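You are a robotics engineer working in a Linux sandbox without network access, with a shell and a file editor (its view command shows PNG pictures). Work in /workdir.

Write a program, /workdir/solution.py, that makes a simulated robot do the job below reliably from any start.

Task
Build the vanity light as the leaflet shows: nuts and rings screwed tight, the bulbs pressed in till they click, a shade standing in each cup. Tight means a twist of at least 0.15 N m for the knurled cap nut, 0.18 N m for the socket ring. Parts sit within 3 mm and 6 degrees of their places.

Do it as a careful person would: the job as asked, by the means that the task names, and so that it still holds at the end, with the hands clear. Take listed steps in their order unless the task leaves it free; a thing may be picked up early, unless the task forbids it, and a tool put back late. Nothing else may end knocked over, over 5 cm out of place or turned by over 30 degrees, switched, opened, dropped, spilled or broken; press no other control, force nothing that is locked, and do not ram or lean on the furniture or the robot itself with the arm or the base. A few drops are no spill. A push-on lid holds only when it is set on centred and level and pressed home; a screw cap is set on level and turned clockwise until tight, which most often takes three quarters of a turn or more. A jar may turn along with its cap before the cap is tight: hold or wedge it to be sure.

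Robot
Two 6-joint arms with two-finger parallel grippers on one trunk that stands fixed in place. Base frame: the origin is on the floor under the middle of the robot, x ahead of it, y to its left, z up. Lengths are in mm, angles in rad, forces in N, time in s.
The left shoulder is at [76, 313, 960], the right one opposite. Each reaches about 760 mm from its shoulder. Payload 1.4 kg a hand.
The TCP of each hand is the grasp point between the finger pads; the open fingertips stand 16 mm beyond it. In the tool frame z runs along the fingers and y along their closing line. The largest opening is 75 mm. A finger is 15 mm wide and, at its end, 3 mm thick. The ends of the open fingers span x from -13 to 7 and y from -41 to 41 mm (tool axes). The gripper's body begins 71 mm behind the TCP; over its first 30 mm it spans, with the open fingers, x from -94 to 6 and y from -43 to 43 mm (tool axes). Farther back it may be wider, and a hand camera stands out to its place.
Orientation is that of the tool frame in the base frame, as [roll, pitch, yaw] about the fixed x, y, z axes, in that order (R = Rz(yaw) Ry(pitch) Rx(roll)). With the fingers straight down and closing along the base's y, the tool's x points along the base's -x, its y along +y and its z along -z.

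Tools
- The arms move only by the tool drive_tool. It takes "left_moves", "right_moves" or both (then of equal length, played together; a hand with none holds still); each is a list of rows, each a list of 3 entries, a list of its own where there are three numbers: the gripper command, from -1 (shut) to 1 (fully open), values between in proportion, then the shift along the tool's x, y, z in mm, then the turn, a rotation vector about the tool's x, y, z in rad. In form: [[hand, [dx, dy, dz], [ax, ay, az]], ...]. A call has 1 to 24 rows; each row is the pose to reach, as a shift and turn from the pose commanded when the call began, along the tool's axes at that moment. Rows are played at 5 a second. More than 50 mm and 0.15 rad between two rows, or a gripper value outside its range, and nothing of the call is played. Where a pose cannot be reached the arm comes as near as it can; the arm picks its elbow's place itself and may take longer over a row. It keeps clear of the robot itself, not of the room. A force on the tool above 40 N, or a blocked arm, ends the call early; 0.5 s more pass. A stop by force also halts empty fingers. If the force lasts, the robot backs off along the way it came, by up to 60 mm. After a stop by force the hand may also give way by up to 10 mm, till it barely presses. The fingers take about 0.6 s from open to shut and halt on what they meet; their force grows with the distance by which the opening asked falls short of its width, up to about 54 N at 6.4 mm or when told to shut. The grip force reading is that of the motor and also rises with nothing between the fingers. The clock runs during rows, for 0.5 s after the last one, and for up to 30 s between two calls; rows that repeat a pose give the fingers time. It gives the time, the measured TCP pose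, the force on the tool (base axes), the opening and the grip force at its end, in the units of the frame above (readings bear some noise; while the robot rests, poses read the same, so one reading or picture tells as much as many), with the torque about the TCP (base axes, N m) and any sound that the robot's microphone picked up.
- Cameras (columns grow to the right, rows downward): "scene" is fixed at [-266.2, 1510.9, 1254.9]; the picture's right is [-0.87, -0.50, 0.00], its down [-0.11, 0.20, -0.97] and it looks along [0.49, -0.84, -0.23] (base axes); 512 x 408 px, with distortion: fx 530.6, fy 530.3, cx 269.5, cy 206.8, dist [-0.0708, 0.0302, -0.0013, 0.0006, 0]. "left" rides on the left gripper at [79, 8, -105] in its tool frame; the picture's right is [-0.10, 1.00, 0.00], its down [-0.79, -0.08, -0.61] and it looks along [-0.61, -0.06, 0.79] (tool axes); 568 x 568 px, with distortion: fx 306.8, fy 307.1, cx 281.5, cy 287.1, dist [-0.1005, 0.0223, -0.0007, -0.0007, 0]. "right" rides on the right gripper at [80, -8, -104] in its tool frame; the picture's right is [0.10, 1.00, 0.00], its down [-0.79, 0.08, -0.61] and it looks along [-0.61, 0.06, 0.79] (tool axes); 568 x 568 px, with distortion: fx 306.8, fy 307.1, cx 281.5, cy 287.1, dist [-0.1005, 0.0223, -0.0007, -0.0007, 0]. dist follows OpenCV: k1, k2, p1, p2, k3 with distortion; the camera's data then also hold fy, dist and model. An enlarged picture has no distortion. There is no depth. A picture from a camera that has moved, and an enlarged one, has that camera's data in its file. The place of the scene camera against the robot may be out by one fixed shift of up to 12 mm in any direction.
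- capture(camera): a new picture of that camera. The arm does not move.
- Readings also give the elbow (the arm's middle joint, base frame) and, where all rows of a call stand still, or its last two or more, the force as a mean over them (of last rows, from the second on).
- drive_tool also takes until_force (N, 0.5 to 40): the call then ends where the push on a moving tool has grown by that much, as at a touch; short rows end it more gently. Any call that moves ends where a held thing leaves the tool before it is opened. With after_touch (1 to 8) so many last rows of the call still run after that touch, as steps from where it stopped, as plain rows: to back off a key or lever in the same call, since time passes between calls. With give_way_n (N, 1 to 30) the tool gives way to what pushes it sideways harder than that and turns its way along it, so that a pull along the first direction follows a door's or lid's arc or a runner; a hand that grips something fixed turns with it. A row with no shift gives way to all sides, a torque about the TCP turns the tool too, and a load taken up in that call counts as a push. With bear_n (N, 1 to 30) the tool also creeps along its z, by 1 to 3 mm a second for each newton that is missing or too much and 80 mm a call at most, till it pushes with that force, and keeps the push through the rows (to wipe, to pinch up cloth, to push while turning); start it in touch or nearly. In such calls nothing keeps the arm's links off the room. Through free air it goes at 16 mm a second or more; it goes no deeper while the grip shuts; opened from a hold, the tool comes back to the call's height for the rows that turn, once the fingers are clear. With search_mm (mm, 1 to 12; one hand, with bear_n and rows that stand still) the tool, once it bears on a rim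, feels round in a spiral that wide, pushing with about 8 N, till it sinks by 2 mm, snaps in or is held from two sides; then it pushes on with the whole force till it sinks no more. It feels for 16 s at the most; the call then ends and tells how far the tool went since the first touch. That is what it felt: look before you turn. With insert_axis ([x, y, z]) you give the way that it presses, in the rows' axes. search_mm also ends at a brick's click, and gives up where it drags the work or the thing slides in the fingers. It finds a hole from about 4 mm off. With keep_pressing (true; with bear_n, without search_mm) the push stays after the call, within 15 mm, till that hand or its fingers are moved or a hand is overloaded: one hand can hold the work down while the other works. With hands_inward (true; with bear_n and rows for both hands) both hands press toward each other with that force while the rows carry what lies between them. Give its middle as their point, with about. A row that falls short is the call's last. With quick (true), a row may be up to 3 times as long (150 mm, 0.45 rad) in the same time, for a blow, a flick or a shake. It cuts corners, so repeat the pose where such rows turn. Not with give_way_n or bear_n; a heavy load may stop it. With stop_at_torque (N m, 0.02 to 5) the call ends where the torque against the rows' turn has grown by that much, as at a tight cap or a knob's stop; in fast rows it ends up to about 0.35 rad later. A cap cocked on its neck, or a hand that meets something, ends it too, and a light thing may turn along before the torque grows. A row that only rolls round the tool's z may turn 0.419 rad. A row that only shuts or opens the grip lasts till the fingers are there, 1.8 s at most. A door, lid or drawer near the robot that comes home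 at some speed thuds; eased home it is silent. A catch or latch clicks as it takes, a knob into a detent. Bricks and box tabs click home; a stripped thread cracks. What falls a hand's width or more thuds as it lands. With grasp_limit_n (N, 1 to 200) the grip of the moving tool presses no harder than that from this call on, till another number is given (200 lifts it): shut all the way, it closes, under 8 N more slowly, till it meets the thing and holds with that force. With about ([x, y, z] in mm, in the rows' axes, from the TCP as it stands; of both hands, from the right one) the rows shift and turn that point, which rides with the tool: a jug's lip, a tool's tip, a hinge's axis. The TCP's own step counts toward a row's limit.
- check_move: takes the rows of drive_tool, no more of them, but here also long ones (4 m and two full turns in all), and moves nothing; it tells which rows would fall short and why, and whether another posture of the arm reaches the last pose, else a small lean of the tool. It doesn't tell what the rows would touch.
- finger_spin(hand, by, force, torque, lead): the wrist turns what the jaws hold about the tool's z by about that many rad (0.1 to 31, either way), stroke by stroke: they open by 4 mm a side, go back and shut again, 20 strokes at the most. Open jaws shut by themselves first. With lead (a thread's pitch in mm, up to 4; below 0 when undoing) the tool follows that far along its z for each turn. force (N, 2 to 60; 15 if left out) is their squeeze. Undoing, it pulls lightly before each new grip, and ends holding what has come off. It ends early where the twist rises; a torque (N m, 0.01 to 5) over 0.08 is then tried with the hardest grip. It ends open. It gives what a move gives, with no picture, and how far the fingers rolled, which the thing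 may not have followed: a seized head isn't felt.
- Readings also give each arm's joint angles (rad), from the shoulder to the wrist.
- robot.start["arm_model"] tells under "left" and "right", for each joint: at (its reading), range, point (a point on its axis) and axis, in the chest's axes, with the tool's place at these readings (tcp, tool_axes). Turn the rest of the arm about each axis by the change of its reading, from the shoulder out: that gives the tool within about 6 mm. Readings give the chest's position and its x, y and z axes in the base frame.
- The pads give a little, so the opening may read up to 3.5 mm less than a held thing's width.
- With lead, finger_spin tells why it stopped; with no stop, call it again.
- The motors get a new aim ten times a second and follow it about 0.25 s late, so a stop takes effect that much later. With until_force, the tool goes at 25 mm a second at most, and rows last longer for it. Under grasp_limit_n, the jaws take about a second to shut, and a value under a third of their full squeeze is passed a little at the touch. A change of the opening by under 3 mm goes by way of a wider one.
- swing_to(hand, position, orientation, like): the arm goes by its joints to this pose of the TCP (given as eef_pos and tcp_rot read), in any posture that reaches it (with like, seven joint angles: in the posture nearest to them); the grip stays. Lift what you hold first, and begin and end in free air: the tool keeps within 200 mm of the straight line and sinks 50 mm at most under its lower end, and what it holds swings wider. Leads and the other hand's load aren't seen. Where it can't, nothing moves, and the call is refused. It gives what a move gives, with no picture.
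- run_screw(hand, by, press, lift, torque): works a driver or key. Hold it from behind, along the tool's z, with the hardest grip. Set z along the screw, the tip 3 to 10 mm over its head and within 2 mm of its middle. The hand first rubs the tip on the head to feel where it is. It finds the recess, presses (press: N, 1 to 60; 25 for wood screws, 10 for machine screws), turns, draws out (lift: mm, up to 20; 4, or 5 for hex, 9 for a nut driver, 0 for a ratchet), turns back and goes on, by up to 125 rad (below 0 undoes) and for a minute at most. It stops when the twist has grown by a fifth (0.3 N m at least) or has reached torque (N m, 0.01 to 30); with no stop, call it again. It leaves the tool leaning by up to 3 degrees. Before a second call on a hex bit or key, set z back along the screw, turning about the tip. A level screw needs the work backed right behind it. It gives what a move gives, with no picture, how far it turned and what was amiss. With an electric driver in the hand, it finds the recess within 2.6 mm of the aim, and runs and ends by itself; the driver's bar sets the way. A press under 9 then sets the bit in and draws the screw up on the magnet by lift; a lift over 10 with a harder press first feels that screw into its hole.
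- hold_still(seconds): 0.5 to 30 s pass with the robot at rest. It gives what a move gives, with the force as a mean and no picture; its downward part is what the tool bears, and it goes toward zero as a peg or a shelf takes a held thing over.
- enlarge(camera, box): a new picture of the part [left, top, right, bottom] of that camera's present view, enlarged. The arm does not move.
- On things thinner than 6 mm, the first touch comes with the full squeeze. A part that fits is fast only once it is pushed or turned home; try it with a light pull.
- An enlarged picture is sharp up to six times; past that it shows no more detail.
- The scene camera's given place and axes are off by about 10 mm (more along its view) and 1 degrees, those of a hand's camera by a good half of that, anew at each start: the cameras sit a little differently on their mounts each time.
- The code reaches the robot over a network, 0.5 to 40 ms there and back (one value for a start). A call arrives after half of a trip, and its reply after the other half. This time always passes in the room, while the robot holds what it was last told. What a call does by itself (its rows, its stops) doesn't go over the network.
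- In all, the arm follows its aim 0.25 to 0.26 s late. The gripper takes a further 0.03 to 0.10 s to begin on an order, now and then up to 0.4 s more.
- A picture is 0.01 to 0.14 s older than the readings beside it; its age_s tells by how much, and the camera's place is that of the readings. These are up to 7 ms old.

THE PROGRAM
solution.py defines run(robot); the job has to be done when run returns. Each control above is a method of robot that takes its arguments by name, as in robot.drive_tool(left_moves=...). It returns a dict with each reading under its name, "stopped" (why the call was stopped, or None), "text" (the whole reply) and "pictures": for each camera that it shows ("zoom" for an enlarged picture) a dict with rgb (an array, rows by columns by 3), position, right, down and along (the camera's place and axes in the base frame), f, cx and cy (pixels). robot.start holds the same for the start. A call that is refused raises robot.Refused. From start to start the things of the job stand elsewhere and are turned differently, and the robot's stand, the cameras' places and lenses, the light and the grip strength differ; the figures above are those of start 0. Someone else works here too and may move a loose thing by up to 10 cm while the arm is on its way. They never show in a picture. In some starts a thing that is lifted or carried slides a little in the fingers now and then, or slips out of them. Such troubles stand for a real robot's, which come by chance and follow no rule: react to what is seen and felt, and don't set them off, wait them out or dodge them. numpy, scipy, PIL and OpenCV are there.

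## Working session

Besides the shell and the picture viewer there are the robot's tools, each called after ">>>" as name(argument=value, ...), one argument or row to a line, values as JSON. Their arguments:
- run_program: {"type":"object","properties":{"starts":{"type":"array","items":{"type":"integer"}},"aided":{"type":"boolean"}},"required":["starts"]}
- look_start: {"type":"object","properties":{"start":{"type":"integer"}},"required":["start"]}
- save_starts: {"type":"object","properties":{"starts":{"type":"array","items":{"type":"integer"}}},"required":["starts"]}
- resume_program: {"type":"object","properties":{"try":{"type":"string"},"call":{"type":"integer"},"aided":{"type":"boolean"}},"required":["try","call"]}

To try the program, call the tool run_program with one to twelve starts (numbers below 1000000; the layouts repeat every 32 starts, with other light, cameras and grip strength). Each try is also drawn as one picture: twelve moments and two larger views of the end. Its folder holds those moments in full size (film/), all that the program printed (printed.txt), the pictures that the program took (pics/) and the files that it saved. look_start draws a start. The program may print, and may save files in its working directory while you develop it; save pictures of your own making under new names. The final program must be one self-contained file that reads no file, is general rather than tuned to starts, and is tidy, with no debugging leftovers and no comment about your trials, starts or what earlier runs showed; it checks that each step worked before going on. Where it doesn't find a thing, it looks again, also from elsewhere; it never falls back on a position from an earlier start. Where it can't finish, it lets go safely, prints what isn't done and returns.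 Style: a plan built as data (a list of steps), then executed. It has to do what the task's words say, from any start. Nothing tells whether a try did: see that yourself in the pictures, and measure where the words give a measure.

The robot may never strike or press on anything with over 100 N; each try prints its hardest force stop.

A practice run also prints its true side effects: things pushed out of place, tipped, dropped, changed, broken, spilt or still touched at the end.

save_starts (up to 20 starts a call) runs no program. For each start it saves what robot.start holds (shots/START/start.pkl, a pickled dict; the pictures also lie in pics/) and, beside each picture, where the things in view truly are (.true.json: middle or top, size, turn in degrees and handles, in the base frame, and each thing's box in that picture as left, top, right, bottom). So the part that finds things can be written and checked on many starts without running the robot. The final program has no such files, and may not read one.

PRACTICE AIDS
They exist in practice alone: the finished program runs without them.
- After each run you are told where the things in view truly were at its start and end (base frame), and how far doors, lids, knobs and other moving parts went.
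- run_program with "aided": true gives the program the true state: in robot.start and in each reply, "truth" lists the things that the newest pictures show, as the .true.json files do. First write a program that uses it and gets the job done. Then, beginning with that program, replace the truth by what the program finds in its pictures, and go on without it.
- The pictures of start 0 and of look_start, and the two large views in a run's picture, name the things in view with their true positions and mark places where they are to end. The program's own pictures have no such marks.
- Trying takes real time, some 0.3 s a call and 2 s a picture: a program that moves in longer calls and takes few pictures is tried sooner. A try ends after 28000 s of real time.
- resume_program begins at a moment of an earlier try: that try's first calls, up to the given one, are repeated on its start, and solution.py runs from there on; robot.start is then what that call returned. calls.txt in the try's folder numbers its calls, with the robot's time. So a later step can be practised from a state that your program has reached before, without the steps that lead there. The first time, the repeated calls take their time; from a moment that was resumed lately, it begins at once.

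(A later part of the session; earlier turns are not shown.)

```bash
cd /workdir/dev; cat src/a_geometry.py src/b_shapes.py src/d_belief.py; cat harness.py; cat p4.py; cat off.py
```

```text
"""Builds the three-lamp vanity light.

The hand cameras find the parts by the outlines of their known shapes. One
Kalman filter holds the poses of all things together with the errors of both
arms, so every picture also calibrates the robot. The job itself is the list
PLAN at the end. Lengths are in mm, angles in rad, forces in N.
"""
from collections import Counter, namedtuple
from itertools import permutations

import cv2
import numpy as np
from scipy.spatial import ConvexHull
from scipy.spatial.distance import cdist
from scipy.spatial.transform import Rotation

cv2.setNumThreads(1)

TABLE_HEIGHT = 740.0
AHEAD, LEFT, UP = np.eye(3)


class Trouble(Exception):
    """A step did not go as planned; it may work when tried again."""


class Slip(Trouble):
    """What the fingers held has moved in them or left them."""


# --------------------------------------------------------------------------
# Poses and twists
# --------------------------------------------------------------------------

def turn(vector):
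    """Rotation matrices of rotation vectors."""
    vector = np.array(vector, float)
    matrices = Rotation.from_rotvec(vector.reshape(-1, 3)).as_matrix()
    return matrices.reshape(vector.shape[:-1] + (3, 3))


def about(axis, angle):
    return turn(np.multiply.outer(angle, axis))


def pose(position=(0, 0, 0), rotation=np.eye(3)):
    count = np.broadcast_shapes(np.shape(position)[:-1], np.shape(rotation)[:-2])
    result = np.zeros(count + (4, 4))
    result[..., :3, :3] = rotation
    result[..., :3, 3] = position
    result[..., 3, 3] = 1
    return result


def inverse(frame):
    rotation = np.swapaxes(frame[..., :3, :3], -1, -2)
    return pose(-(rotation @ frame[..., :3, 3:])[..., 0], rotation)


def carry(frame, points):
    """Points of a frame (or of a stack of frames) in its parent's axes."""
    moved = points @ np.swapaxes(frame[..., :3, :3], -1, -2)
    return moved + (frame[:3, 3] if frame.ndim == 2 else frame[..., None, :3, 3])


def shifted(frame, shift):
    return pose(shift) @ frame


def twisted(twist):
    """The pose reached by a shift and a rotation vector."""
    return pose(twist[..., :3], turn(twist[..., 3:]))


def twist_of(frame):
    return np.r_[frame[:3, 3], Rotation.from_matrix(frame[:3, :3]).as_rotvec()]


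def difference(wanted, actual):
    """The shift and the rotation vector, in the parent's axes, from one pose to another."""
    return twist_of(pose(wanted[:3, 3] - actual[:3, 3], wanted[:3, :3] @ actual[:3, :3].T))


def adjoint(frame):
    """Maps twists in a frame's axes to twists in its parent's axes."""
    rotation = frame[:3, :3]
    result = np.zeros((6, 6))
    result[:3, :3] = result[3:, 3:] = rotation
    result[:3, 3:] = np.cross(frame[:3, 3], rotation.T).T
    return result


def length(vectors):
    return np.sqrt(np.einsum('...i,...i', vectors, vectors))


def unit(vectors):
    return vectors / (length(vectors)[..., None] + 1e-12)


def tool_axes(heading, tilt, lean=0.0):
    """Fingers down, tilted outward along the heading, then leant to a side."""
    return about(UP, heading) @ about(AHEAD, lean) @ about(-LEFT, tilt) @ np.diag([-1.0, 1.0, -1.0])


# --------------------------------------------------------------------------
# Arm geometry. Joints: base yaw, shoulder, elbow, wrist pitch, swing, roll.
# --------------------------------------------------------------------------

SHOULDER_OUT, UPPER_ARM, FOREARM, WRIST_DROP = 20.0, 264.0, np.array([245.0, 0.0, 60.0]), 74.0
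WRIST_TO_TCP = np.array([44.0, 0.0, 166.3])
STRAIGHT_ELBOW = -np.arctan2(FOREARM[0], FOREARM[2])
JOINT_LOW = np.array([-1.9, -1.45, STRAIGHT_ELBOW + 0.16, -3.04, -1.47, -2.0])
JOINT_HIGH = np.array([1.9, 1.95, 1.35, -0.1, 1.47, 2.0])
DOWNWARD = np.diag([-1.0, 1.0, -1.0])


def chain(joints):
    """Tool pose and each joint's point and axis, seen from the arm's mount."""
    q = np.moveaxis(np.asarray(joints), -1, 0)
    plane = about(UP, q[0])
    upper, fore, wrist = plane @ about(LEFT, np.cumsum(q[1:4], 0))
    swung = wrist @ about(AHEAD, q[4])
    axes = swung @ about(UP, q[5]) @ DOWNWARD
    shoulder = plane[..., 0] * SHOULDER_OUT
    elbow = shoulder + upper[..., 2] * UPPER_ARM
    knuckle = elbow + fore @ FOREARM
    centre = knuckle - wrist[..., 2] * WRIST_DROP
    points = np.stack([0 * shoulder, shoulder, elbow, knuckle, centre, centre], -2)
    hinges = np.stack([plane[..., 2]] + [plane[..., 1]] * 3 + [wrist[..., 0], swung[..., 2]], -2)
    return pose(centre + axes @ WRIST_TO_TCP, axes), points, hinges


def joint_twists(joints):
    """The tool's twist for a unit turn of each joint, seen from the mount."""
    _, points, hinges = chain(joints)
    return np.vstack([np.cross(points, hinges).T, hinges.T])


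def joints_for(tool):
    """Joints for tool poses seen from the mount; out of reach, the elbow is straight."""
    axes = tool[..., :3, :3]
    centre = tool[..., :3, 3] - axes @ WRIST_TO_TCP
    yaw = np.arctan2(centre[..., 1], centre[..., 0])
    wrist = about(UP, -yaw) @ axes @ DOWNWARD
    pitch = np.arctan2(wrist[..., 0, 2], wrist[..., 2, 2])
    swing = -np.arcsin(np.clip(wrist[..., 1, 2], -1, 1))
    roll = np.arctan2(wrist[..., 1, 0], wrist[..., 1, 1])
    out = length(centre[..., :2]) - SHOULDER_OUT + WRIST_DROP * np.sin(pitch)
    up = centre[..., 2] + WRIST_DROP * np.cos(pitch)
    fore = length(FOREARM)
    bend = np.arccos(np.clip((out ** 2 + up ** 2 - UPPER_ARM ** 2 - fore ** 2) / (2 * UPPER_ARM * fore), -1, 1))
    shoulder = np.arctan2(out, up) - np.arctan2(fore * np.sin(bend), UPPER_ARM + fore * np.cos(bend))
    elbow = bend + STRAIGHT_ELBOW
    return np.stack([yaw, shoulder, elbow, pitch - shoulder - elbow, swing, roll], -1)


def joint_room(joints):
    """How far the joints are from the nearest limit; negative beyond it."""
    return np.minimum(joints - JOINT_LOW, JOINT_HIGH - joints).min(-1)


def gravity_torques(joints):
    """The torques (N m) that the arm's own weight puts on its joints."""
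    tool, points, hinges = chain(joints)
    hand = tool[..., :3, 3] + tool[..., :3, :3] @ [-35.0, 0.0, -110.0]
    links = [(1, 1.2, points[..., 1:3, :].mean(-2)), (2, 1.0, points[..., 2:4, :].mean(-2)),
             (3, 0.4, points[..., 3:5, :].mean(-2)), (5, 1.0, hand)]
    torques = 0
    for last_joint, mass, centre in links:
        moments = np.cross(centre[..., None, :] - points, -0.00981 * mass * UP)
        torques = torques + (moments * hinges).sum(-1) * (np.arange(6) <= last_joint)
    return torques


# --------------------------------------------------------------------------
# Shapes: solids for clearance and for what hides what, edges for the cameras
# --------------------------------------------------------------------------

SKIN = 0.4  # an edge point is not hidden by the solid that it lies on
CIRCLE = about(UP, np.linspace(0, 2 * np.pi, 32, endpoint=False))[:, :2, 0]


class Tube:
    """An upright cylinder, hollow if it has a bore."""

    def __init__(self, radius, low, high, bore=-np.inf, at=(0, 0)):
        self.radius, self.low, self.high, self.bore, self.at = radius, low, high, bore, np.array(at)
        self.corners = np.array([(*spoke, z) for spoke in radius * CIRCLE[::2] + at for z in (low, high)])

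    def distance(self, points):
        radial = length(points[..., :2] - self.at)
        side = np.maximum(radial - self.radius, self.bore - radial)
        end = np.maximum(points[..., 2] - self.high, self.low - points[..., 2])
        return np.hypot(np.maximum(side, 0), np.maximum(end, 0)) + np.minimum(np.maximum(side, end), 0)

    def hides(self, points, eye):
        sight = eye - points + 1e-9
        ends = (np.array([[self.low + SKIN], [self.high - SKIN]]) - points[:, 2]) / sight[:, 2]
        enter, leave = np.maximum(ends.min(0), 0), np.minimum(ends.max(0), 1)
        start, way = points[:, :2] - self.at, sight[:, :2]
        nearest = np.clip(-(start * way).sum(1) / (way * way).sum(1), enter, leave)
        radial = length(start + np.array([enter, leave, nearest])[..., None] * way)
        return (enter < leave) & (radial[2] < self.radius - SKIN) & (radial.max(0) > self.bore + SKIN)


class Hull:
    """The convex solid around some corners."""

    def __init__(self, corners):
        planes = np.unique(ConvexHull(corners).equations.round(5) + 0.0, axis=0)
        self.normals, self.offsets, self.corners = planes[:, :3], planes[:, 3], np.array(corners)

    def distance(self, points):
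        outside = points @ self.normals.T + self.offsets
        return length(np.maximum(outside, 0)) + np.minimum(outside.max(-1), 0)

    def hides(self, points, eye):
        closing = (eye - points) @ self.normals.T + 1e-9
        crossing = -(points @ self.normals.T + self.offsets + SKIN) / closing
        return np.where(closing < 0, crossing, 0).max(1).clip(0) < np.where(closing > 0, crossing, 1).min(1).clip(None, 1)


def corners_of(low, high):
    return np.stack(np.meshgrid(*zip(low, high), indexing='ij'), -1).reshape(8, 3).astype(float)


class Shape:
    """A body made of solids, with sample points on the edges that it shows."""

    def __init__(self):
        self.solids = []
        self.points = np.zeros((0, 3))
        self.tangents = np.zeros((0, 3))
        self.walls = np.zeros((0, 4))  # points on the axes of round walls, and their radii
        self.domes = []

    def edge(self, points, tangents):
        self.points = np.vstack([self.points, points])
        self.tangents = np.vstack([self.tangents, np.broadcast_to(tangents, points.shape)])
        return self

    def line(self, start, end, count):
        way = np.subtract(end, start, dtype=float)
        return self.edge(start + np.outer((np.arange(count) + 0.5) / count, way), unit(way))

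    def circle(self, radius, z, x=0, count=32):
        spokes = about(UP, (np.arange(count) + 0.5) * 2 * np.pi / count)
        return self.edge(spokes[..., 0] * radius + [x, 0, z], spokes[..., 1])

    def wall(self, radius, low, high, x=0, count=10):
        heights = low + (high - low) * (np.arange(count) + 0.5) / count
        self.walls = np.vstack([self.walls, [(x, 0, z, radius) for z in heights]])
        return self

    def dome(self, radius, low, rise):
        self.domes.append((low * UP, np.array([radius, radius, rise])))
        return self.solid(Tube(radius * 0.7, low - 1, low + rise * 0.72))

    def solid(self, solid):
        self.solids.append(solid)
        return self

    def tube(self, radius, bore, height):
        self.circle(radius, height).circle(bore, height).circle(radius, 0).wall(radius, 0, height)
        return self.solid(Tube(radius, 0, height, bore))

    def box(self, half_x, half_y, low, high, counts):
        corners = corners_of((-half_x, -half_y, low), (half_x, half_y, high))
        for step, count in zip((4, 2, 1), counts):
            for i in range(8):
                if not i & step:
                    self.line(corners[i], corners[i + step], count)
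        return self.solid(Hull(corners))

    def edges(self, eye):
        """Points and tangents of the edges and outlines, as seen from the eye."""
        centres, radius = self.walls[:, :3], self.walls[:, 3:]
        sight = eye - centres
        half_angle = np.arccos(np.minimum(radius[:, 0] / length(sight[:, :2]), 1))
        points, tangents = [self.points], [self.tangents]
        for side in (1, -1):
            angle = np.arctan2(sight[:, 1], sight[:, 0]) + side * half_angle
            points.append(centres + radius * np.c_[np.cos(angle), np.sin(angle), 0 * angle])
            tangents.append(0 * centres + UP)
        for centre, radii in self.domes:
            sight = (eye - centre) / radii
            first = unit(np.cross(sight, UP))
            spokes = CIRCLE @ [first, unit(np.cross(sight, first))]
            rim = sight / (sight @ sight) + spokes * np.sqrt(max(1 - 1 / (sight @ sight), 0))
            points.append((centre + rim * radii)[rim[:, 2] > 0])
            tangents.append(unit(np.cross(sight, spokes) * radii)[rim[:, 2] > 0])
        return np.vstack(points), np.vstack(tangents)

    def skin(self):
        """Points all over the shape's outside."""
        return np.vstack([self.points] + [self.edges(1e4 * way)[0][len(self.points):] for way in (AHEAD, LEFT)])

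    def bounds(self):
        """Middle and radius of a ball around the shape."""
        skin = self.skin()
        middle = (skin.min(0) + skin.max(0)) / 2
        return middle, length(np.vstack([skin] + [solid.corners for solid in self.solids]) - middle).max()

    def distance(self, points):
        return np.min([solid.distance(points) for solid in self.solids], 0)

    def hides(self, points, eye):
        return np.any([solid.hides(points, eye) for solid in self.solids], 0)


SOCKETS, STUDS = (-110.0, 0.0, 110.0), (-55.0, 55.0)
PAN_TOP, STUD_TOP, SOCKET_TOP = 29.1, 49.5, 91.4
BAR_THICKNESS, SLEEVE_HEIGHT, CUP_FLOOR, TONGUE = 8.8, 19.7, 3.8, 12.3


def base_shape():
    base = Shape().box(182, 34, 0, 11.4, (36, 10, 2)).box(159.7, 24.45, 11.4, PAN_TOP, (36, 8, 3))
    for x in SOCKETS:
        base.solid(Tube(10.45, PAN_TOP, SOCKET_TOP, at=(x, 0)))
        base.wall(10.4, PAN_TOP, 57, x, 8).wall(10.45, 81, SOCKET_TOP, x, 6)
        base.circle(10.45, SOCKET_TOP, x).circle(10.45, 81, x, 20)
        for side in (-1, 1):
            base.line((x - 6.2, side * 2.7, SOCKET_TOP), (x + 6.2, side * 2.7, SOCKET_TOP), 4)
            base.line((x + side * 6.2, -2.7, SOCKET_TOP), (x + side * 6.2, 2.7, SOCKET_TOP), 2)
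    for x in STUDS:
        base.solid(Tube(2.85, PAN_TOP, STUD_TOP, at=(x, 0))).wall(2.85, PAN_TOP, STUD_TOP, x, 8)
    return base


def bar_shape():
    bar = Shape().box(165, 28, 0, BAR_THICKNESS, (36, 10, 2))
    for x in SOCKETS:
        bar.circle(11.2, BAR_THICKNESS, x)
    for x in STUDS:
        bar.circle(3.8, BAR_THICKNESS, x, 10)
    return bar


def bulb_shape():
    bulb = Shape().box(6.35, 2.3, 0.15, TONGUE, (6, 3, 7)).solid(Tube(7.8, TONGUE, 45.9))
    bulb.circle(7.93, TONGUE, count=20).circle(7.7, 21, count=20).wall(7.93, TONGUE, 21, count=4)
    return bulb.wall(7.64, 21, 45.9).dome(7.64, 45.9, 7.4)


def table_shape():
    """The table top; its origin is the middle of the near edge."""
    table = Shape().solid(Hull(corners_of((0, -340, -45), (900, 340, 0))))
    return table.line((0, -330, 0), (0, 330, 0), 120).line((0, 340, 0), (500, 340, 0), 30).line(
        (0, -340, 0), (500, -340, 0), 30)


def leaflet_shape(side):
    """One half of the leaflet on its stand; its origin is the lower corner."""
    profile = [(0, 0), (150, 280), (450, 280), (450, 0)]
    half = Shape().solid(Hull([(x, y, z) for x, z in profile for y in (0, -side * 240)]))
    return half.line((0, 0, 0), (107, 0, 200), 40).line((0, 0, 1), (0, -side * 80, 1), 24)


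def fingers_shape():
    """The outline of the open fingers as their own camera sees it, in tool axes."""
    fingers = Shape()
    corners = np.array([(-36.2, 0, -26), (-16, 0, 4.6), (-5.5, 0, 16), (7, 0, 16), (7, 2.3, 16), (7, 7.1, -10.6), (7, 13.3, -26)])
< truncated lines 364-405 >
...1, 4)]
    balls += [(-44, 0, z, 35, 0) for z in (-110, -140, -170)]
    balls += [(x, 0, -112, 7, 0) for x in (0, 15, 30, 45, 60)]
    return np.array(balls + [(81, 0, -108, 20, 0)], float)


HAND_BALLS = hand_balls()
SPARE_ROOM = np.clip(-HAND_BALLS[:, 2] / 25, 0, 3)  # the hand is known best at its fingertips


def hand_shape(opening):
    """The solids of a hand that can block a camera's view."""
    hand = Shape().solid(Hull(corners_of((-97, -46, -100), (9, 46, -62)))).solid(Tube(36, -240, -90, at=(-44, 0)))
    for side in (-1, 1):
        hand.solid(Hull([(x, side * (opening / 2 + y), z + 1.5) for z, back, thickness in FINGER[[0, 7, 9]]
                         for x in (back - 2, FINGER_FRONT + 2) for y in (0.5, thickness + 2)]))
    return hand


# Balls along the forearm and wrist: their shares of the six joints' points, and the radius.
LINK_BALLS = np.array([(0, 0, 1 - share, share, 0, 0, 42) for share in np.linspace(0, 1, 6)]
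                      + [(0, 0, 0, 0.5, 0.5, 0, 45), (0, 0, 0, 0, 1, 0, 45)])
BULKY_HAND = np.array([(-44, 0, -135, 55), (-75, 0, -65, 80), (-20, 0, -60, 75), (-5, 0, -5, 60), (75, 0, -105, 40)])


# --------------------------------------------------------------------------
# What is believed: a Kalman filter over the poses of things and the arms' errors
# --------------------------------------------------------------------------

class Belief:
    def __init__(self):
        self.covariance = np.zeros((0, 0))
        self.members = []

    def enrol(self, member, size):
        """Adds unknowns that belong to a member and returns their place."""
        known = len(self.covariance)
        self.covariance = np.pad(self.covariance, (0, size))
        self.members.append(member)
        return slice(known, known + size)

    def renew(self, block, covariance, keep=0.0):
        """Forgets what was known about a block, but for the part to keep."""
        self.covariance[block] *= keep
        self.covariance[:, block] *= keep
        self.covariance[block, block] += (1 - keep ** 2) * covariance

    def relation(self, camera, thing):
        """A thing's pose in a camera's axes, and how its twist depends on the unknowns."""
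        sensitivity = adjoint(inverse(thing.pose())) @ (thing.sensitivity() - camera.sensitivity())
        return inverse(camera.pose()) @ thing.pose(), sensitivity

    def learn(self, camera, thing, sighting):
        taken = np.zeros(len(self.covariance))
        for _ in range(3):
            expected, sensitivity = self.relation(camera, thing)
            shared = self.covariance @ sensitivity.T
            gain = shared @ np.linalg.inv(np.eye(6) + sighting.information @ sensitivity @ shared)
            surprise = twist_of(inverse(expected) @ sighting.pose) + sensitivity @ taken
            step = gain @ (sighting.information @ surprise + sighting.gradient) - taken
            for member in self.members:
                member.absorb(step[member.block])
            taken += step
        self.covariance -= gain @ sighting.information @ shared.T
        self.covariance = (self.covariance + self.covariance.T) / 2


class Frame:
    """An uncertain pose that stands in the room or rides on a parent."""

    def __init__(self, belief, where, spread, parent=None, axes=None):
        self.belief = belief
        self.block = belief.enrol(self, 6)
        self.put(where, spread, parent, axes)

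    def put(self, where, spread, parent=None, axes=None):
        """Sets the pose anew; the spread is that of a twist in `axes`, upright ones by default."""
        self.parent = parent
        self.anchor = inverse(parent.pose()) @ where if parent else where
        self.belief.renew(self.block, np.zeros((6, 6)))
        self.loosen(spread, axes)

    def loosen(self, spread, axes=None):
        where = self.pose()
        root = adjoint(inverse(where) @ (pose(where[:3, 3]) if axes is None else axes)) * spread
        self.belief.covariance[self.block, self.block] += root @ root.T

    def spin(self, angle):
        """Turns the frame about its own z."""
        spin = pose(rotation=about(UP, angle))
        self.anchor, change, covariance = self.anchor @ spin, adjoint(inverse(spin)), self.belief.covariance
        covariance[self.block] = change @ covariance[self.block]
        covariance[:, self.block] = covariance[:, self.block] @ change.T

    def pose(self):
        return self.parent.pose() @ self.anchor if self.parent else self.anchor

    def sensitivity(self):
        """The twist in the room for a unit change of each unknown."""
        result = self.parent.sensitivity() if self.parent else np.zeros((6, len(self.belief.covariance)))
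        result[:, self.block] += adjoint(self.pose())
        return result

    def absorb(self, step):
        self.anchor = self.anchor @ twisted(step)


def on_table(shift, yaw=0.002):
    """The spread of a thing that rests on a level surface."""
    return np.array([shift, shift, 0.1, 0.002, 0.002, yaw])


class Thing(Frame):
    def __init__(self, belief, kind, where, spread, parent=None):
        super().__init__(belief, where, spread, parent)
        self.kind, self.shape = kind, SHAPES[kind]
        self.radius = BOUNDS[kind][1]
        self.fitted, self.examined, self.came_from = False, False, None

    def middle(self):
        return carry(self.pose(), BOUNDS[self.kind][0])
# ---------------- development harness ----------------
import pickle,io,os,time,traceback,json
np.set_printoptions(precision=2,suppress=True,linewidth=200,sign=' ')
DEV=dict(calls=0,t=0,pics=0,robot=None,overlays=True)
def say(*a):
    with open('log.txt','a') as f: print('%4d %6.1f'%(DEV['calls'],DEV['t']),*[('%.2f'%x if isinstance(x,float) else '' if isinstance(x,Thing) else x) for x in a],file=f)
def tw(v): return np.r_[v[:3],np.degrees(v[3:])]
class Proxy:
    def __init__(s,r): s.start=r.start;s.Refused=r.Refused
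    def __reduce__(s): return (get_proxy,())
    def __getattr__(s,name):
        def call(**k):
            try: r=getattr(DEV['robot'],name)(**k)
            except s.Refused as e: say('REFUSED',name,str(e)[:300]);raise
            finally: DEV['calls']+=1
            DEV['t']=r.get('t',DEV['t']);DEV['last']=r
            if r.get('truth'): DEV['truth']=r['truth']
            extra=[l for l in r.get('text','').split('\n') if l and not l.startswith(('t:','left_','right_','chest','left joints','right joints')) and name not in('capture','enlarge')]
            if extra or r.get('stopped'): say('  TEXT',name,r.get('stopped'),' | '.join(extra)[:400])
            return r
        return call
def get_proxy(): return DEV['proxy']
def overlay(s,view,things,cam=None):
    cam=view.arm.camera.pose();hands=s.hands(cam);im=view.rgb.copy()
    for t in things:
        o=view.outline(t.shape,inverse(cam)@t.pose(),s.blockers(cam,t.middle(),t.radius,t)+hands)
        for p in o.pixels: cv2.circle(im,tuple(np.int32(p*16)),16,(0,255,0) if t.kind!='base' else (0,120,255),-1,cv2.LINE_AA,4)
    return im
def wrap(cls,name,after=None,before=None):
    if not hasattr(cls,name): return
    f=getattr(cls,name);static=isinstance(cls.__dict__.get(name),staticmethod)
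    def g(*a,**k):
        m=before(*a,**k) if before else None
        try: r=f(*a,**k)
        except Trouble as e:
            if not getattr(e,'told',0): say('TROUBLE in',name,e);e.told=1
            raise
        if after: after(r,m,*a,**k)
        return r
    setattr(cls,name,staticmethod(g) if static else g)
def _obs(r,m,s,view,things,*a,**k):
    say('  see',view.arm.side[0],'wide' if view.distortion.any() else 'zoom',' '.join('%s%.2f'%(t.kind[:3],q) for t,q in r.items()))
    if DEV['overlays']:
        os.makedirs('ov',exist_ok=True);cv2.imwrite('ov/%04d.jpg'%DEV['calls'],overlay(s,view,things)[...,::-1],[1,88])
wrap(Scene,'observe',_obs)
def _fol(r,m,arm,path,*a,**k):
    T=arm.pose();W=arm.pose(np.array(path[-1]))
    say('  mv',arm.side[0],len(path),'at',T[:3,3].round(0),'asked',((path[-1]-m)*1e3).round(0),'err',((arm.joints-path[-1])*1e3).round(0),(T-W)[:3,3].round(1),'lag',((arm.aim-arm.joints)*1e3).round(0),'F',arm.reply[arm.side+'_contact_force'],'w',arm.opening)
wrap(Arm,"follow",_fol,lambda arm,*a,**k:arm.joints.copy())
wrap(Arm,'set_grip',lambda r,m,arm,*a,**k:say('  grip',arm.side[0],a,arm.opening,arm.reply[arm.side+'_finger_force']))
def brief(x):
    if isinstance(x,Arm): return x.side
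    if isinstance(x,Thing): return '%s(%d,%d,%d)'%(x.kind,*x.pose()[:3,3])
    if isinstance(x,(int,float,str)): return str(x)[:12]
    if hasattr(x,'kind'): return x.kind
    return ''
for _n in ('take_stock','find_base','pick','set_down','enter','lower','let_go','withdraw','tighten','check_around','fetch','check_seat','press_home','make_room'):
    wrap(Worker,_n,None,lambda *a,_n=_n,**k:say(_n,' '.join(brief(x) for x in a[1:])))
wrap(Worker,'take_stock',lambda r,m,w:say('scene',[brief(t) for t in w.scene.things]))
_print=print
def print(*a,**k):
    if not k: say('PRINT',*a)
    _print(*a,**k)
def truly(w,part=None):
    part=part or next((a.held for a in w.scene.arms if a.held),None)
    ts=[t for t in DEV.get('truth',[]) if part and t['name'].endswith(part.kind)]
    if not ts: return ''
    b=w.scene.base.pose()[:3,3];tb=np.array([np.round((b[0]-40)/50)*50+40,np.round((b[1]-20)/50)*50+20,740])
    t=min(ts,key=lambda t:length(np.subtract(t['centre'],part.middle())))
    return 'TRUE %s foot %d tilt %d yaw %d BEL %s'%((t['centre']-tb)[:2],t['foot_top_z'][0]-740,t['tilt'],t['yaw'],(part.middle()-b).round(1)[:2])+' %.1f'%(part.pose()[2,3]-b[2])
Worker.report=lambda s,*a:say('  >>',*[tw(x) if isinstance(x,np.ndarray) and x.shape==(6,) else x for x in a],truly(s) if a[0] in('entered','lowered','home') else truly(s,a[-1]) if isinstance(a[-1],Thing) else '')
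Arm.report=lambda s,*a:say('    >',*a)
class Loader(pickle.Unpickler):
    def find_class(s,module,name):
        if module=='DEVMAIN': return globals()[name]
        return super().find_class(module,name)
import sys,types
_m=sys.modules['DEVMAIN']=types.ModuleType('DEVMAIN')
for _k,_v in list(globals().items()):
    if (isinstance(_v,type) and _v.__module__==Worker.__module__) or _k=='get_proxy': _v.__module__='DEVMAIN';setattr(_m,_k,_v)
class Saver(pickle.Pickler):
    def persistent_id(s,o): return next((k for k,v in SHAPES.items() if v is o),None) if isinstance(o,Shape) else None
Loader.persistent_load=lambda s,k:SHAPES[k]
def checkpoint(w,tag,**extra):
    os.makedirs('cp',exist_ok=True);Saver(open('cp/%d.pkl'%DEV['calls'],'wb')).dump((DEV['calls'],w,extra));say('CHECKPOINT',tag,'cpu %.0f'%time.process_time())
def begin(robot,resume=None):
    DEV['robot']=robot;DEV['proxy']=Proxy(robot)
    if resume:
        DEV['calls'],w,extra=Loader(open(resume,'rb')).load();return w,extra
    return Worker(DEV['proxy'],list(dict.fromkeys((s.kind,s.place) for s in PLAN if s.kind))),{}
def guarded(f):
    def run(robot):
        try: f(robot)
        except Exception: say(traceback.format_exc());_print(traceback.format_exc()[-300:])
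    return run
def steps(w,todo):
    for i in todo:
        say('STEP',i,describe(PLAN[i]));checkpoint(w,'step %d'%i,step=i)
        if not w.carry_out(PLAN[i]): return False
    checkpoint(w,'end');return True
def _spin0(s,view,b): return (b.pose(),inverse(view.arm.camera.pose())@b.pose())
def _spin1(r,m,s,view,b):
    ts=[t for t in DEV.get('truth',[]) if t['name'].endswith('bulb')]
    yaw=lambda T:np.degrees(np.arctan2(T[1,0],T[0,0]))
    t=min(ts,key=lambda t:length(np.subtract(t['centre'],b.middle()))) if ts else None
    if t is None or length(np.subtract(t['centre'],b.middle()))>25: return say('  SPIN',yaw(m[0]),yaw(b.pose()))
    err=lambda T:(yaw(T)-t['yaw']+90)%180-90
    say('  SPIN','held' if view.arm.held else 'free','before %.0f after %.0f'%(err(m[0]),err(b.pose())))
    os.makedirs('spin',exist_ok=True)
    pickle.dump(dict(pic=dict(rgb=view.rgb,f=view.focal[0],cx=view.centre[0],cy=view.centre[1]),seen=m[1],err=err(m[0]),held=bool(view.arm.held),opening=view.arm.opening,hand=inverse(view.arm.pose())@view.arm.camera.pose()),open('spin/%d.pkl'%DEV['calls'],'wb'))
wrap(Scene,'find_spin',_spin1,_spin0)
exec(open('/workdir/dev/off.py').read())
import sys,time
SRC={0:25,1:25,2:24,3:25,4:25,5:24,7:25,8:25,14:25,15:25}
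import glob
for f in sorted(glob.glob('/workdir/runs/0[23]*_start*/cp')):
    r,s=f.split('/')[-2].split('_start')
    if int(r)>=26 and int(s)<32: SRC[int(s)]=int(r)
def fresh(st):
    w=load(SRC[st],st)
    for t in w.scene.things:
        t.examined,t.came_from=False,None
    for a in w.scene.arms: a.refused=np.zeros((0,6))
    return w
if __name__=='__main__':
  for st in map(int,sys.argv[1:]):
    w=fresh(st);p=w.planner;s=w.scene;out=[];t0=time.process_time()
    for part in p.hemmed_in(w.needed):
        placing=p.grasp_costs(part.kind,*p.placement(part.kind,dict(w.needed)[part.kind]));c=p.detour(part,placing)
        out.append('HEM %s %s %.0f'%(part.kind,part.anchor[:3,3].round(),c.cost))
        if c.arm:
            part.came_from=part.pose();a=part.anchor;part.anchor=inverse(c.grasp);c.arm.held=part;par=part.parent;part.parent=c.arm
            o=[(p.best_spin(c.arm,sp)[0]+on,on,sp@p.best_spin(c.arm,sp)[1]) for sp,_,on in p.stopovers(part,part.came_from,placing)]
            cc,on,sp=min(o,key=lambda o:o[0]);c.arm.held=None;part.put(sp,on_table(1),s.base);out.append('-> %s z%.1f %.0f %.0f;'%(sp[:3,3].round(),sp[2,2],cc,on))
    out.append('%.0fs'%(time.process_time()-t0))
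    for step in PLAN:
        k,x=step.kind,step.place
        try:
            if step.action is Worker.screw_tight:
                arm,tools=p.stroke(k,x);out.append('s%s%.1f'%(arm.side[0],len(tools)*STROKE_STEP));w.mounted[k,x].put(s.base.pose()@pose((x,0,FITS[k].seat)),on_table(1),s.base);continue
            if step.action is not Worker.put_on: continue
            places=[x]+[o for key,o in w.needed if key==k and o!=x and (k,o) not in w.mounted]
            part,ch=p.choose(k,places);out.append('%s:%s%.0f'%(k[:2],ch.arm.side[0],ch.cost))
        except Trouble as e:
            out.append('%s:FAIL'%k[:2])
            if step.action is Worker.screw_tight: continue
            part=[t for t in s.loose() if t.kind==k][0];out[-1]+=str((part.middle()-s.base.pose()[:3,3]).round().astype(int).tolist()).replace(' ','')
        part.put(s.base.pose()@pose((x,0,FITS[k].rest)),on_table(1),s.base);part.fitted=True;w.mounted[k,x]=part
    print(st,int(s.base.pose()[0,3]),' '.join(out),'%.0fs'%(time.process_time()-t0),flush=True)
import sys;sys.path.insert(0,'/workdir')
import importlib.util,os
src=open('/workdir/dev/lib.py').read()+open('/workdir/dev/harness.py').read()
exec(compile(src,'libh','exec'))
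print=_print
DEV['proxy']=None
def load(run,start,cp=None):
    import glob
    fs=sorted(glob.glob('/workdir/runs/%03d_start%d/cp/*.pkl'%(run,start)),key=lambda f:int(f.split('/')[-1][:-4]))
    f=fs[0] if cp is None else [f for f in fs if f.endswith('/%d.pkl'%cp)][0]
    return Loader(open(f,'rb')).load()[1]
```

```bash
cd /workdir/dev; sed -n 185,254p src/b_shapes.py; cat src/c_vision.py
```

```text
def fingers_shape():
    """The outline of the open fingers as their own camera sees it, in tool axes."""
    fingers = Shape()
    corners = np.array([(-36.2, 0, -26), (-16, 0, 4.6), (-5.5, 0, 16), (7, 0, 16), (7, 2.3, 16), (7, 7.1, -10.6), (7, 13.3, -26)])
    for side in (-1, 1):
        outline = (corners + 37.5 * LEFT) * [1, side, 1]
        for start, end, count in zip(outline, outline[1:], (14, 6, 4, 1, 16, 8)):
            fingers.line(start, end, count)
    return fingers.solid(Tube(1, -80, -79))


SHAPES = {
    'fingers': fingers_shape(),
    'base': base_shape(),
    'table': table_shape(),
    'left leaflet': leaflet_shape(1),
    'right leaflet': leaflet_shape(-1),
    'rack': Shape().box(78, 14.9, 0, 12.8, (24, 8, 3)),
    'bar': bar_shape(),
    'nut': Shape().circle(9.9, 0).circle(11.15, 1.5).wall(11.3, 1.5, 14.1).solid(Tube(11.3, 1.5, 14.1)).dome(10.7, 14.1, 5.2),
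    'sleeve': Shape().tube(14.9, 11.26, SLEEVE_HEIGHT),
    'cup': Shape().tube(28.45, 26.3, 15.85).circle(11.3, CUP_FLOOR).solid(Tube(28, 0, CUP_FLOOR, 11.3)),
    'ring': Shape().tube(16.15, 10.83, 25.6),
    'bulb': bulb_shape(),
    'shade': Shape().tube(24.54, 20.8, 84.6),
}
FOOT_RADIUS = {'nut': 11.4, 'sleeve': 14.9, 'cup': 28.5, 'ring': 16.2, 'bulb': 7.9, 'shade': 24.6}
BOUNDS = {kind: shape.bounds() for kind, shape in SHAPES.items()}

# A finger in tool axes, level by level: z, x of its back edge, thickness.
FINGER = np.array([(16, -5, 3), (11, -10, 3.6), (5, -15, 4.8), (-2, -22, 6.6), (-10, -29, 9), (-19, -37, 12),
                   (-29, -45, 16), (-40, -59, 21), (-52, -88, 25), (-64, -95, 25)], float)
FINGER_FRONT = 7.0
PINCH = np.array([-1.0, 0.0, 8.0])  # where the axis of a held part crosses the pads
FULL_OPENING = 75.0


def hand_balls():
    """Balls that fill a hand: x, y, z, radius, and the side of the finger they move with."""
    balls = []
    for z, back, thickness in FINGER:
        along = np.linspace(back, FINGER_FRONT, int((FINGER_FRONT - back) / 14) + 3)
        for side in (-1, 1):
            balls += [(x, side * thickness, z, 0, side) for x in along]
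            balls += [(x, 0, z, 0, side) for x in (back, FINGER_FRONT)]
    balls += [(x, y, -83, 15, 0) for x in np.linspace(-82, -6, 5) for y in np.linspace(-31, 31, 4)]
    balls += [(-44, 0, z, 35, 0) for z in (-110, -140, -170)]
    balls += [(x, 0, -112, 7, 0) for x in (0, 15, 30, 45, 60)]
    return np.array(balls + [(81, 0, -108, 20, 0)], float)


HAND_BALLS = hand_balls()
SPARE_ROOM = np.clip(-HAND_BALLS[:, 2] / 25, 0, 3)  # the hand is known best at its fingertips


def hand_shape(opening):
    """The solids of a hand that can block a camera's view."""
    hand = Shape().solid(Hull(corners_of((-97, -46, -100), (9, 46, -62)))).solid(Tube(36, -240, -90, at=(-44, 0)))
    for side in (-1, 1):
        hand.solid(Hull([(x, side * (opening / 2 + y), z + 1.5) for z, back, thickness in FINGER[[0, 7, 9]]
                         for x in (back - 2, FINGER_FRONT + 2) for y in (0.5, thickness + 2)]))
    return hand


# Balls along the forearm and wrist: their shares of the six joints' points, and the radius.
LINK_BALLS = np.array([(0, 0, 1 - share, share, 0, 0, 42) for share in np.linspace(0, 1, 6)]
                      + [(0, 0, 0, 0.5, 0.5, 0, 45), (0, 0, 0, 0, 1, 0, 45)])
BULKY_HAND = np.array([(-44, 0, -135, 55), (-75, 0, -65, 80), (-20, 0, -60, 75), (-5, 0, -5, 60), (75, 0, -105, 40)])


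# --------------------------------------------------------------------------
# Pictures: fitting a known shape to the edges in one view
# --------------------------------------------------------------------------

Outline = namedtuple('Outline', 'points pixels normals motion')
Sighting = namedtuple('Sighting', 'pose information gradient quality count')


class View:
    """A picture of an arm's camera."""

    def __init__(self, picture, arm):
        self.arm = arm
        self.rgb = np.asarray(picture['rgb'], np.uint8)
        self.size = np.array(self.rgb.shape[1::-1])
        self.focal = np.array([picture['f'], picture.get('fy', picture['f'])])
        self.centre = np.array([picture['cx'], picture['cy']])
        self.distortion = np.array(picture.get('dist', np.zeros(5)), float)
        self.fields = {}

    def project(self, points):
        """Pixels of points given in the camera's axes."""
        depth = np.maximum(points[..., 2], 1)
        x, y = points[..., 0] / depth, points[..., 1] / depth
        k1, k2, p1, p2, _ = self.distortion
        square = np.minimum(x * x + y * y, 3)
        gain = 1 + square * (k1 + k2 * square)
        bent = [x * gain + 2 * p1 * x * y + p2 * (square + 2 * x * x),
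                y * gain + 2 * p2 * x * y + p1 * (square + 2 * y * y)]
        return np.stack(bent, -1) * self.focal + self.centre

    def contains(self, points, margin=5):
        pixels = self.project(points)
        return (points[..., 2] > 25) & ((pixels > margin) & (pixels < self.size - 1 - margin)).all(-1)

    def indices(self, pixels):
        column, row = np.moveaxis(np.clip(pixels + 0.5, 0, self.size - 1).astype(int), -1, 0)
        return row, column

    def yellow(self, points):
        """How much more green than blue the picture has at these points."""
        colours = np.log(self.rgb[self.indices(self.project(points))] + 10.0)
        return colours[..., 1] - colours[..., 2]

    def field(self, blur):
        """Edge direction at each pixel as a double angle; clear edges have length 127."""
        level = max(0, round(2 * np.log2(blur)))
        if level not in self.fields:
            blur = 2 ** (level / 2)
            image = cv2.GaussianBlur(self.rgb.astype(np.float32), (0, 0), blur) * np.float32(blur / 8)
            across, down = cv2.Sobel(image, -1, 1, 0), cv2.Sobel(image, -1, 0, 1)
            xx, xy, yy = (np.einsum('ijk,ijk->ij', a, b) for a, b in ((across, across), (across, down), (down, down)))
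            self.fields[level] = (np.dstack([xx - yy, 2 * xy]) * (127 / (xx + yy + 50))[..., None]).astype(np.int8)
        return self.fields[level]

    def agreement(self, pixels, normals, blur):
        """From -1 to 1: how well the picture's edges run across these normals."""
        found = self.field(blur)[self.indices(pixels)]
        x, y = normals[..., 0], normals[..., 1]
        return (found[..., 0] * (x * x - y * y) + found[..., 1] * (2 * x * y)) / 127

    def nearest_edges(self, outline, reach):
        """Offset along each normal to the likeliest edge, and that edge's contrast."""
        steps = np.arange(-reach - 2.5, reach + 2.51, 0.5)
        normals = outline.normals[:, None]
        probes = outline.pixels[:, None] + steps[:, None] * normals
        profile = np.mean([cv2.remap(self.rgb, np.float32(probes + side * normals[..., ::-1] * [-1, 1]), None,
                                     cv2.INTER_LINEAR, borderMode=cv2.BORDER_REPLICATE)
                           for side in (-1.5, -0.5, 0.5, 1.5)], 0)
        profile = cv2.GaussianBlur(profile, (7, 1), 1.4)[:, 3:-3]
        slope = length(profile[:, 2:] - profile[:, :-2])
        middle, steps = slope[:, 1:-1], steps[5:-5]
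        peaks = (middle >= slope[:, :-2]) & (middle > slope[:, 2:])
        merit = peaks * middle / (middle + 15) * np.exp(-0.5 * (steps / (0.6 * reach)) ** 2)
        rows, best = np.arange(len(merit)), merit.argmax(1)
        before, peak, after = (slope[rows, best + i] for i in range(3))
        offsets = steps[best] + 0.25 * (before - after) / np.minimum(before - 2 * peak + after, -1e-6)
        found = merit[rows, best] > 0
        return np.where(found, offsets, 0), peak * found

    def outline(self, shape, seen, blockers):
        """The visible edges of a shape whose pose in the camera's axes is `seen`.

        `motion` tells how far each edge moves along its normal for a twist of the shape.
        """
        eye = inverse(seen)[:3, 3]
        points, tangents = shape.edges(eye)
        shown = self.contains(carry(seen, points))
        points, tangents = points[shown], tangents[shown]
        shown = ~shape.hides(points, eye)
        for other, from_camera in blockers:
            shown &= ~other.hides(carry(from_camera @ seen, points), from_camera[:3, 3])
        points, tangents = points[shown], tangents[shown]
        pixels = self.project(carry(seen, points))
        slopes = np.stack([self.project(carry(seen, points + 0.01 * axis)) - pixels for axis in np.eye(3)], -1) / 0.01
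        normals = unit(np.einsum('nij,nj->ni', slopes, tangents))[:, ::-1] * [-1, 1]
        shift = np.einsum('ni,nij->nj', normals, slopes)
        return Outline(points, pixels, normals, np.c_[shift, np.cross(points, shift)])


FEWEST_EDGES = 16


def search_coarsely(view, shape, seen, spread, blockers, budget):
    """Tries ever finer grids of poses within three times the spread's columns."""
    while True:
        outline = view.outline(shape, seen, blockers)
        if len(outline.points) < FEWEST_EDGES:
            return seen
        spread = spread @ np.linalg.svd(outline.motion @ spread, full_matrices=False)[2].T
        sizes = np.percentile(np.abs(outline.motion @ spread), 92, axis=0) + 1e-9
        if sizes.max() < 1:
            return seen
        step = 2.0
        while np.prod(2 * np.round(3 * sizes / step) + 1) > budget:
            step *= 1.15
        counts = np.round(3 * sizes / step)
        grid = np.stack(np.meshgrid(*[np.arange(-n, n + 1) for n in counts]), -1).reshape(-1, 6) * step / sizes
        grid = grid[length(grid) < 3.6]
        few = slice(None, None, len(outline.points) // 130 + 1)
        trials = seen @ twisted(grid @ spread.T)
        merit = np.concatenate([
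            view.agreement(view.project(carry(some, outline.points[few])), outline.normals[few], step / 2).mean(1)
            for some in np.array_split(trials, len(trials) // 1000 + 1)])
        seen = trials[np.argmax(merit - 0.006 * length(grid) ** 2)]
        spread = spread * np.minimum(0.7, 0.33 * step / sizes)


def track(view, shape, expected, covariance, blockers, budget=5000):
    """The pose near the expected one that fits the picture best; None if too little shows."""
    covariance = covariance + 1e-10 * np.eye(6)
    seen = search_coarsely(view, shape, expected, np.linalg.cholesky(covariance), blockers, budget)
    for reach in (4, 3, 3, 2, 2):
        outline = view.outline(shape, seen, blockers)
        count = len(outline.points)
        if count < FEWEST_EDGES:
            return None
        offsets, contrast = view.nearest_edges(outline, reach)
        noise = 0.3 + 0.06 * np.median(length(outline.motion[:, :3]))
        trust = contrast / (contrast + 12) / noise ** 2 / np.sqrt(count)
        pull = twist_of(inverse(seen) @ expected)
        step = np.zeros(6)
        for _ in range(4):
            weights = trust / (1 + ((offsets - outline.motion @ step) / (noise + reach / 8)) ** 2)
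            information = outline.motion.T @ (outline.motion * weights[:, None])
            gradient = outline.motion.T @ (weights * offsets)
            step = np.linalg.solve(np.eye(6) + covariance @ information, covariance @ gradient + pull)
        seen = seen @ twisted(step)
    missed = offsets - outline.motion @ step
    on_edge = view.agreement(outline.pixels + offsets[:, None] * outline.normals, outline.normals, 1)
    quality = np.mean(on_edge * (np.abs(missed) < 0.5 + 2 * noise) * (contrast > 0))
    return Sighting(seen, information, gradient - information @ step, quality, count)
```

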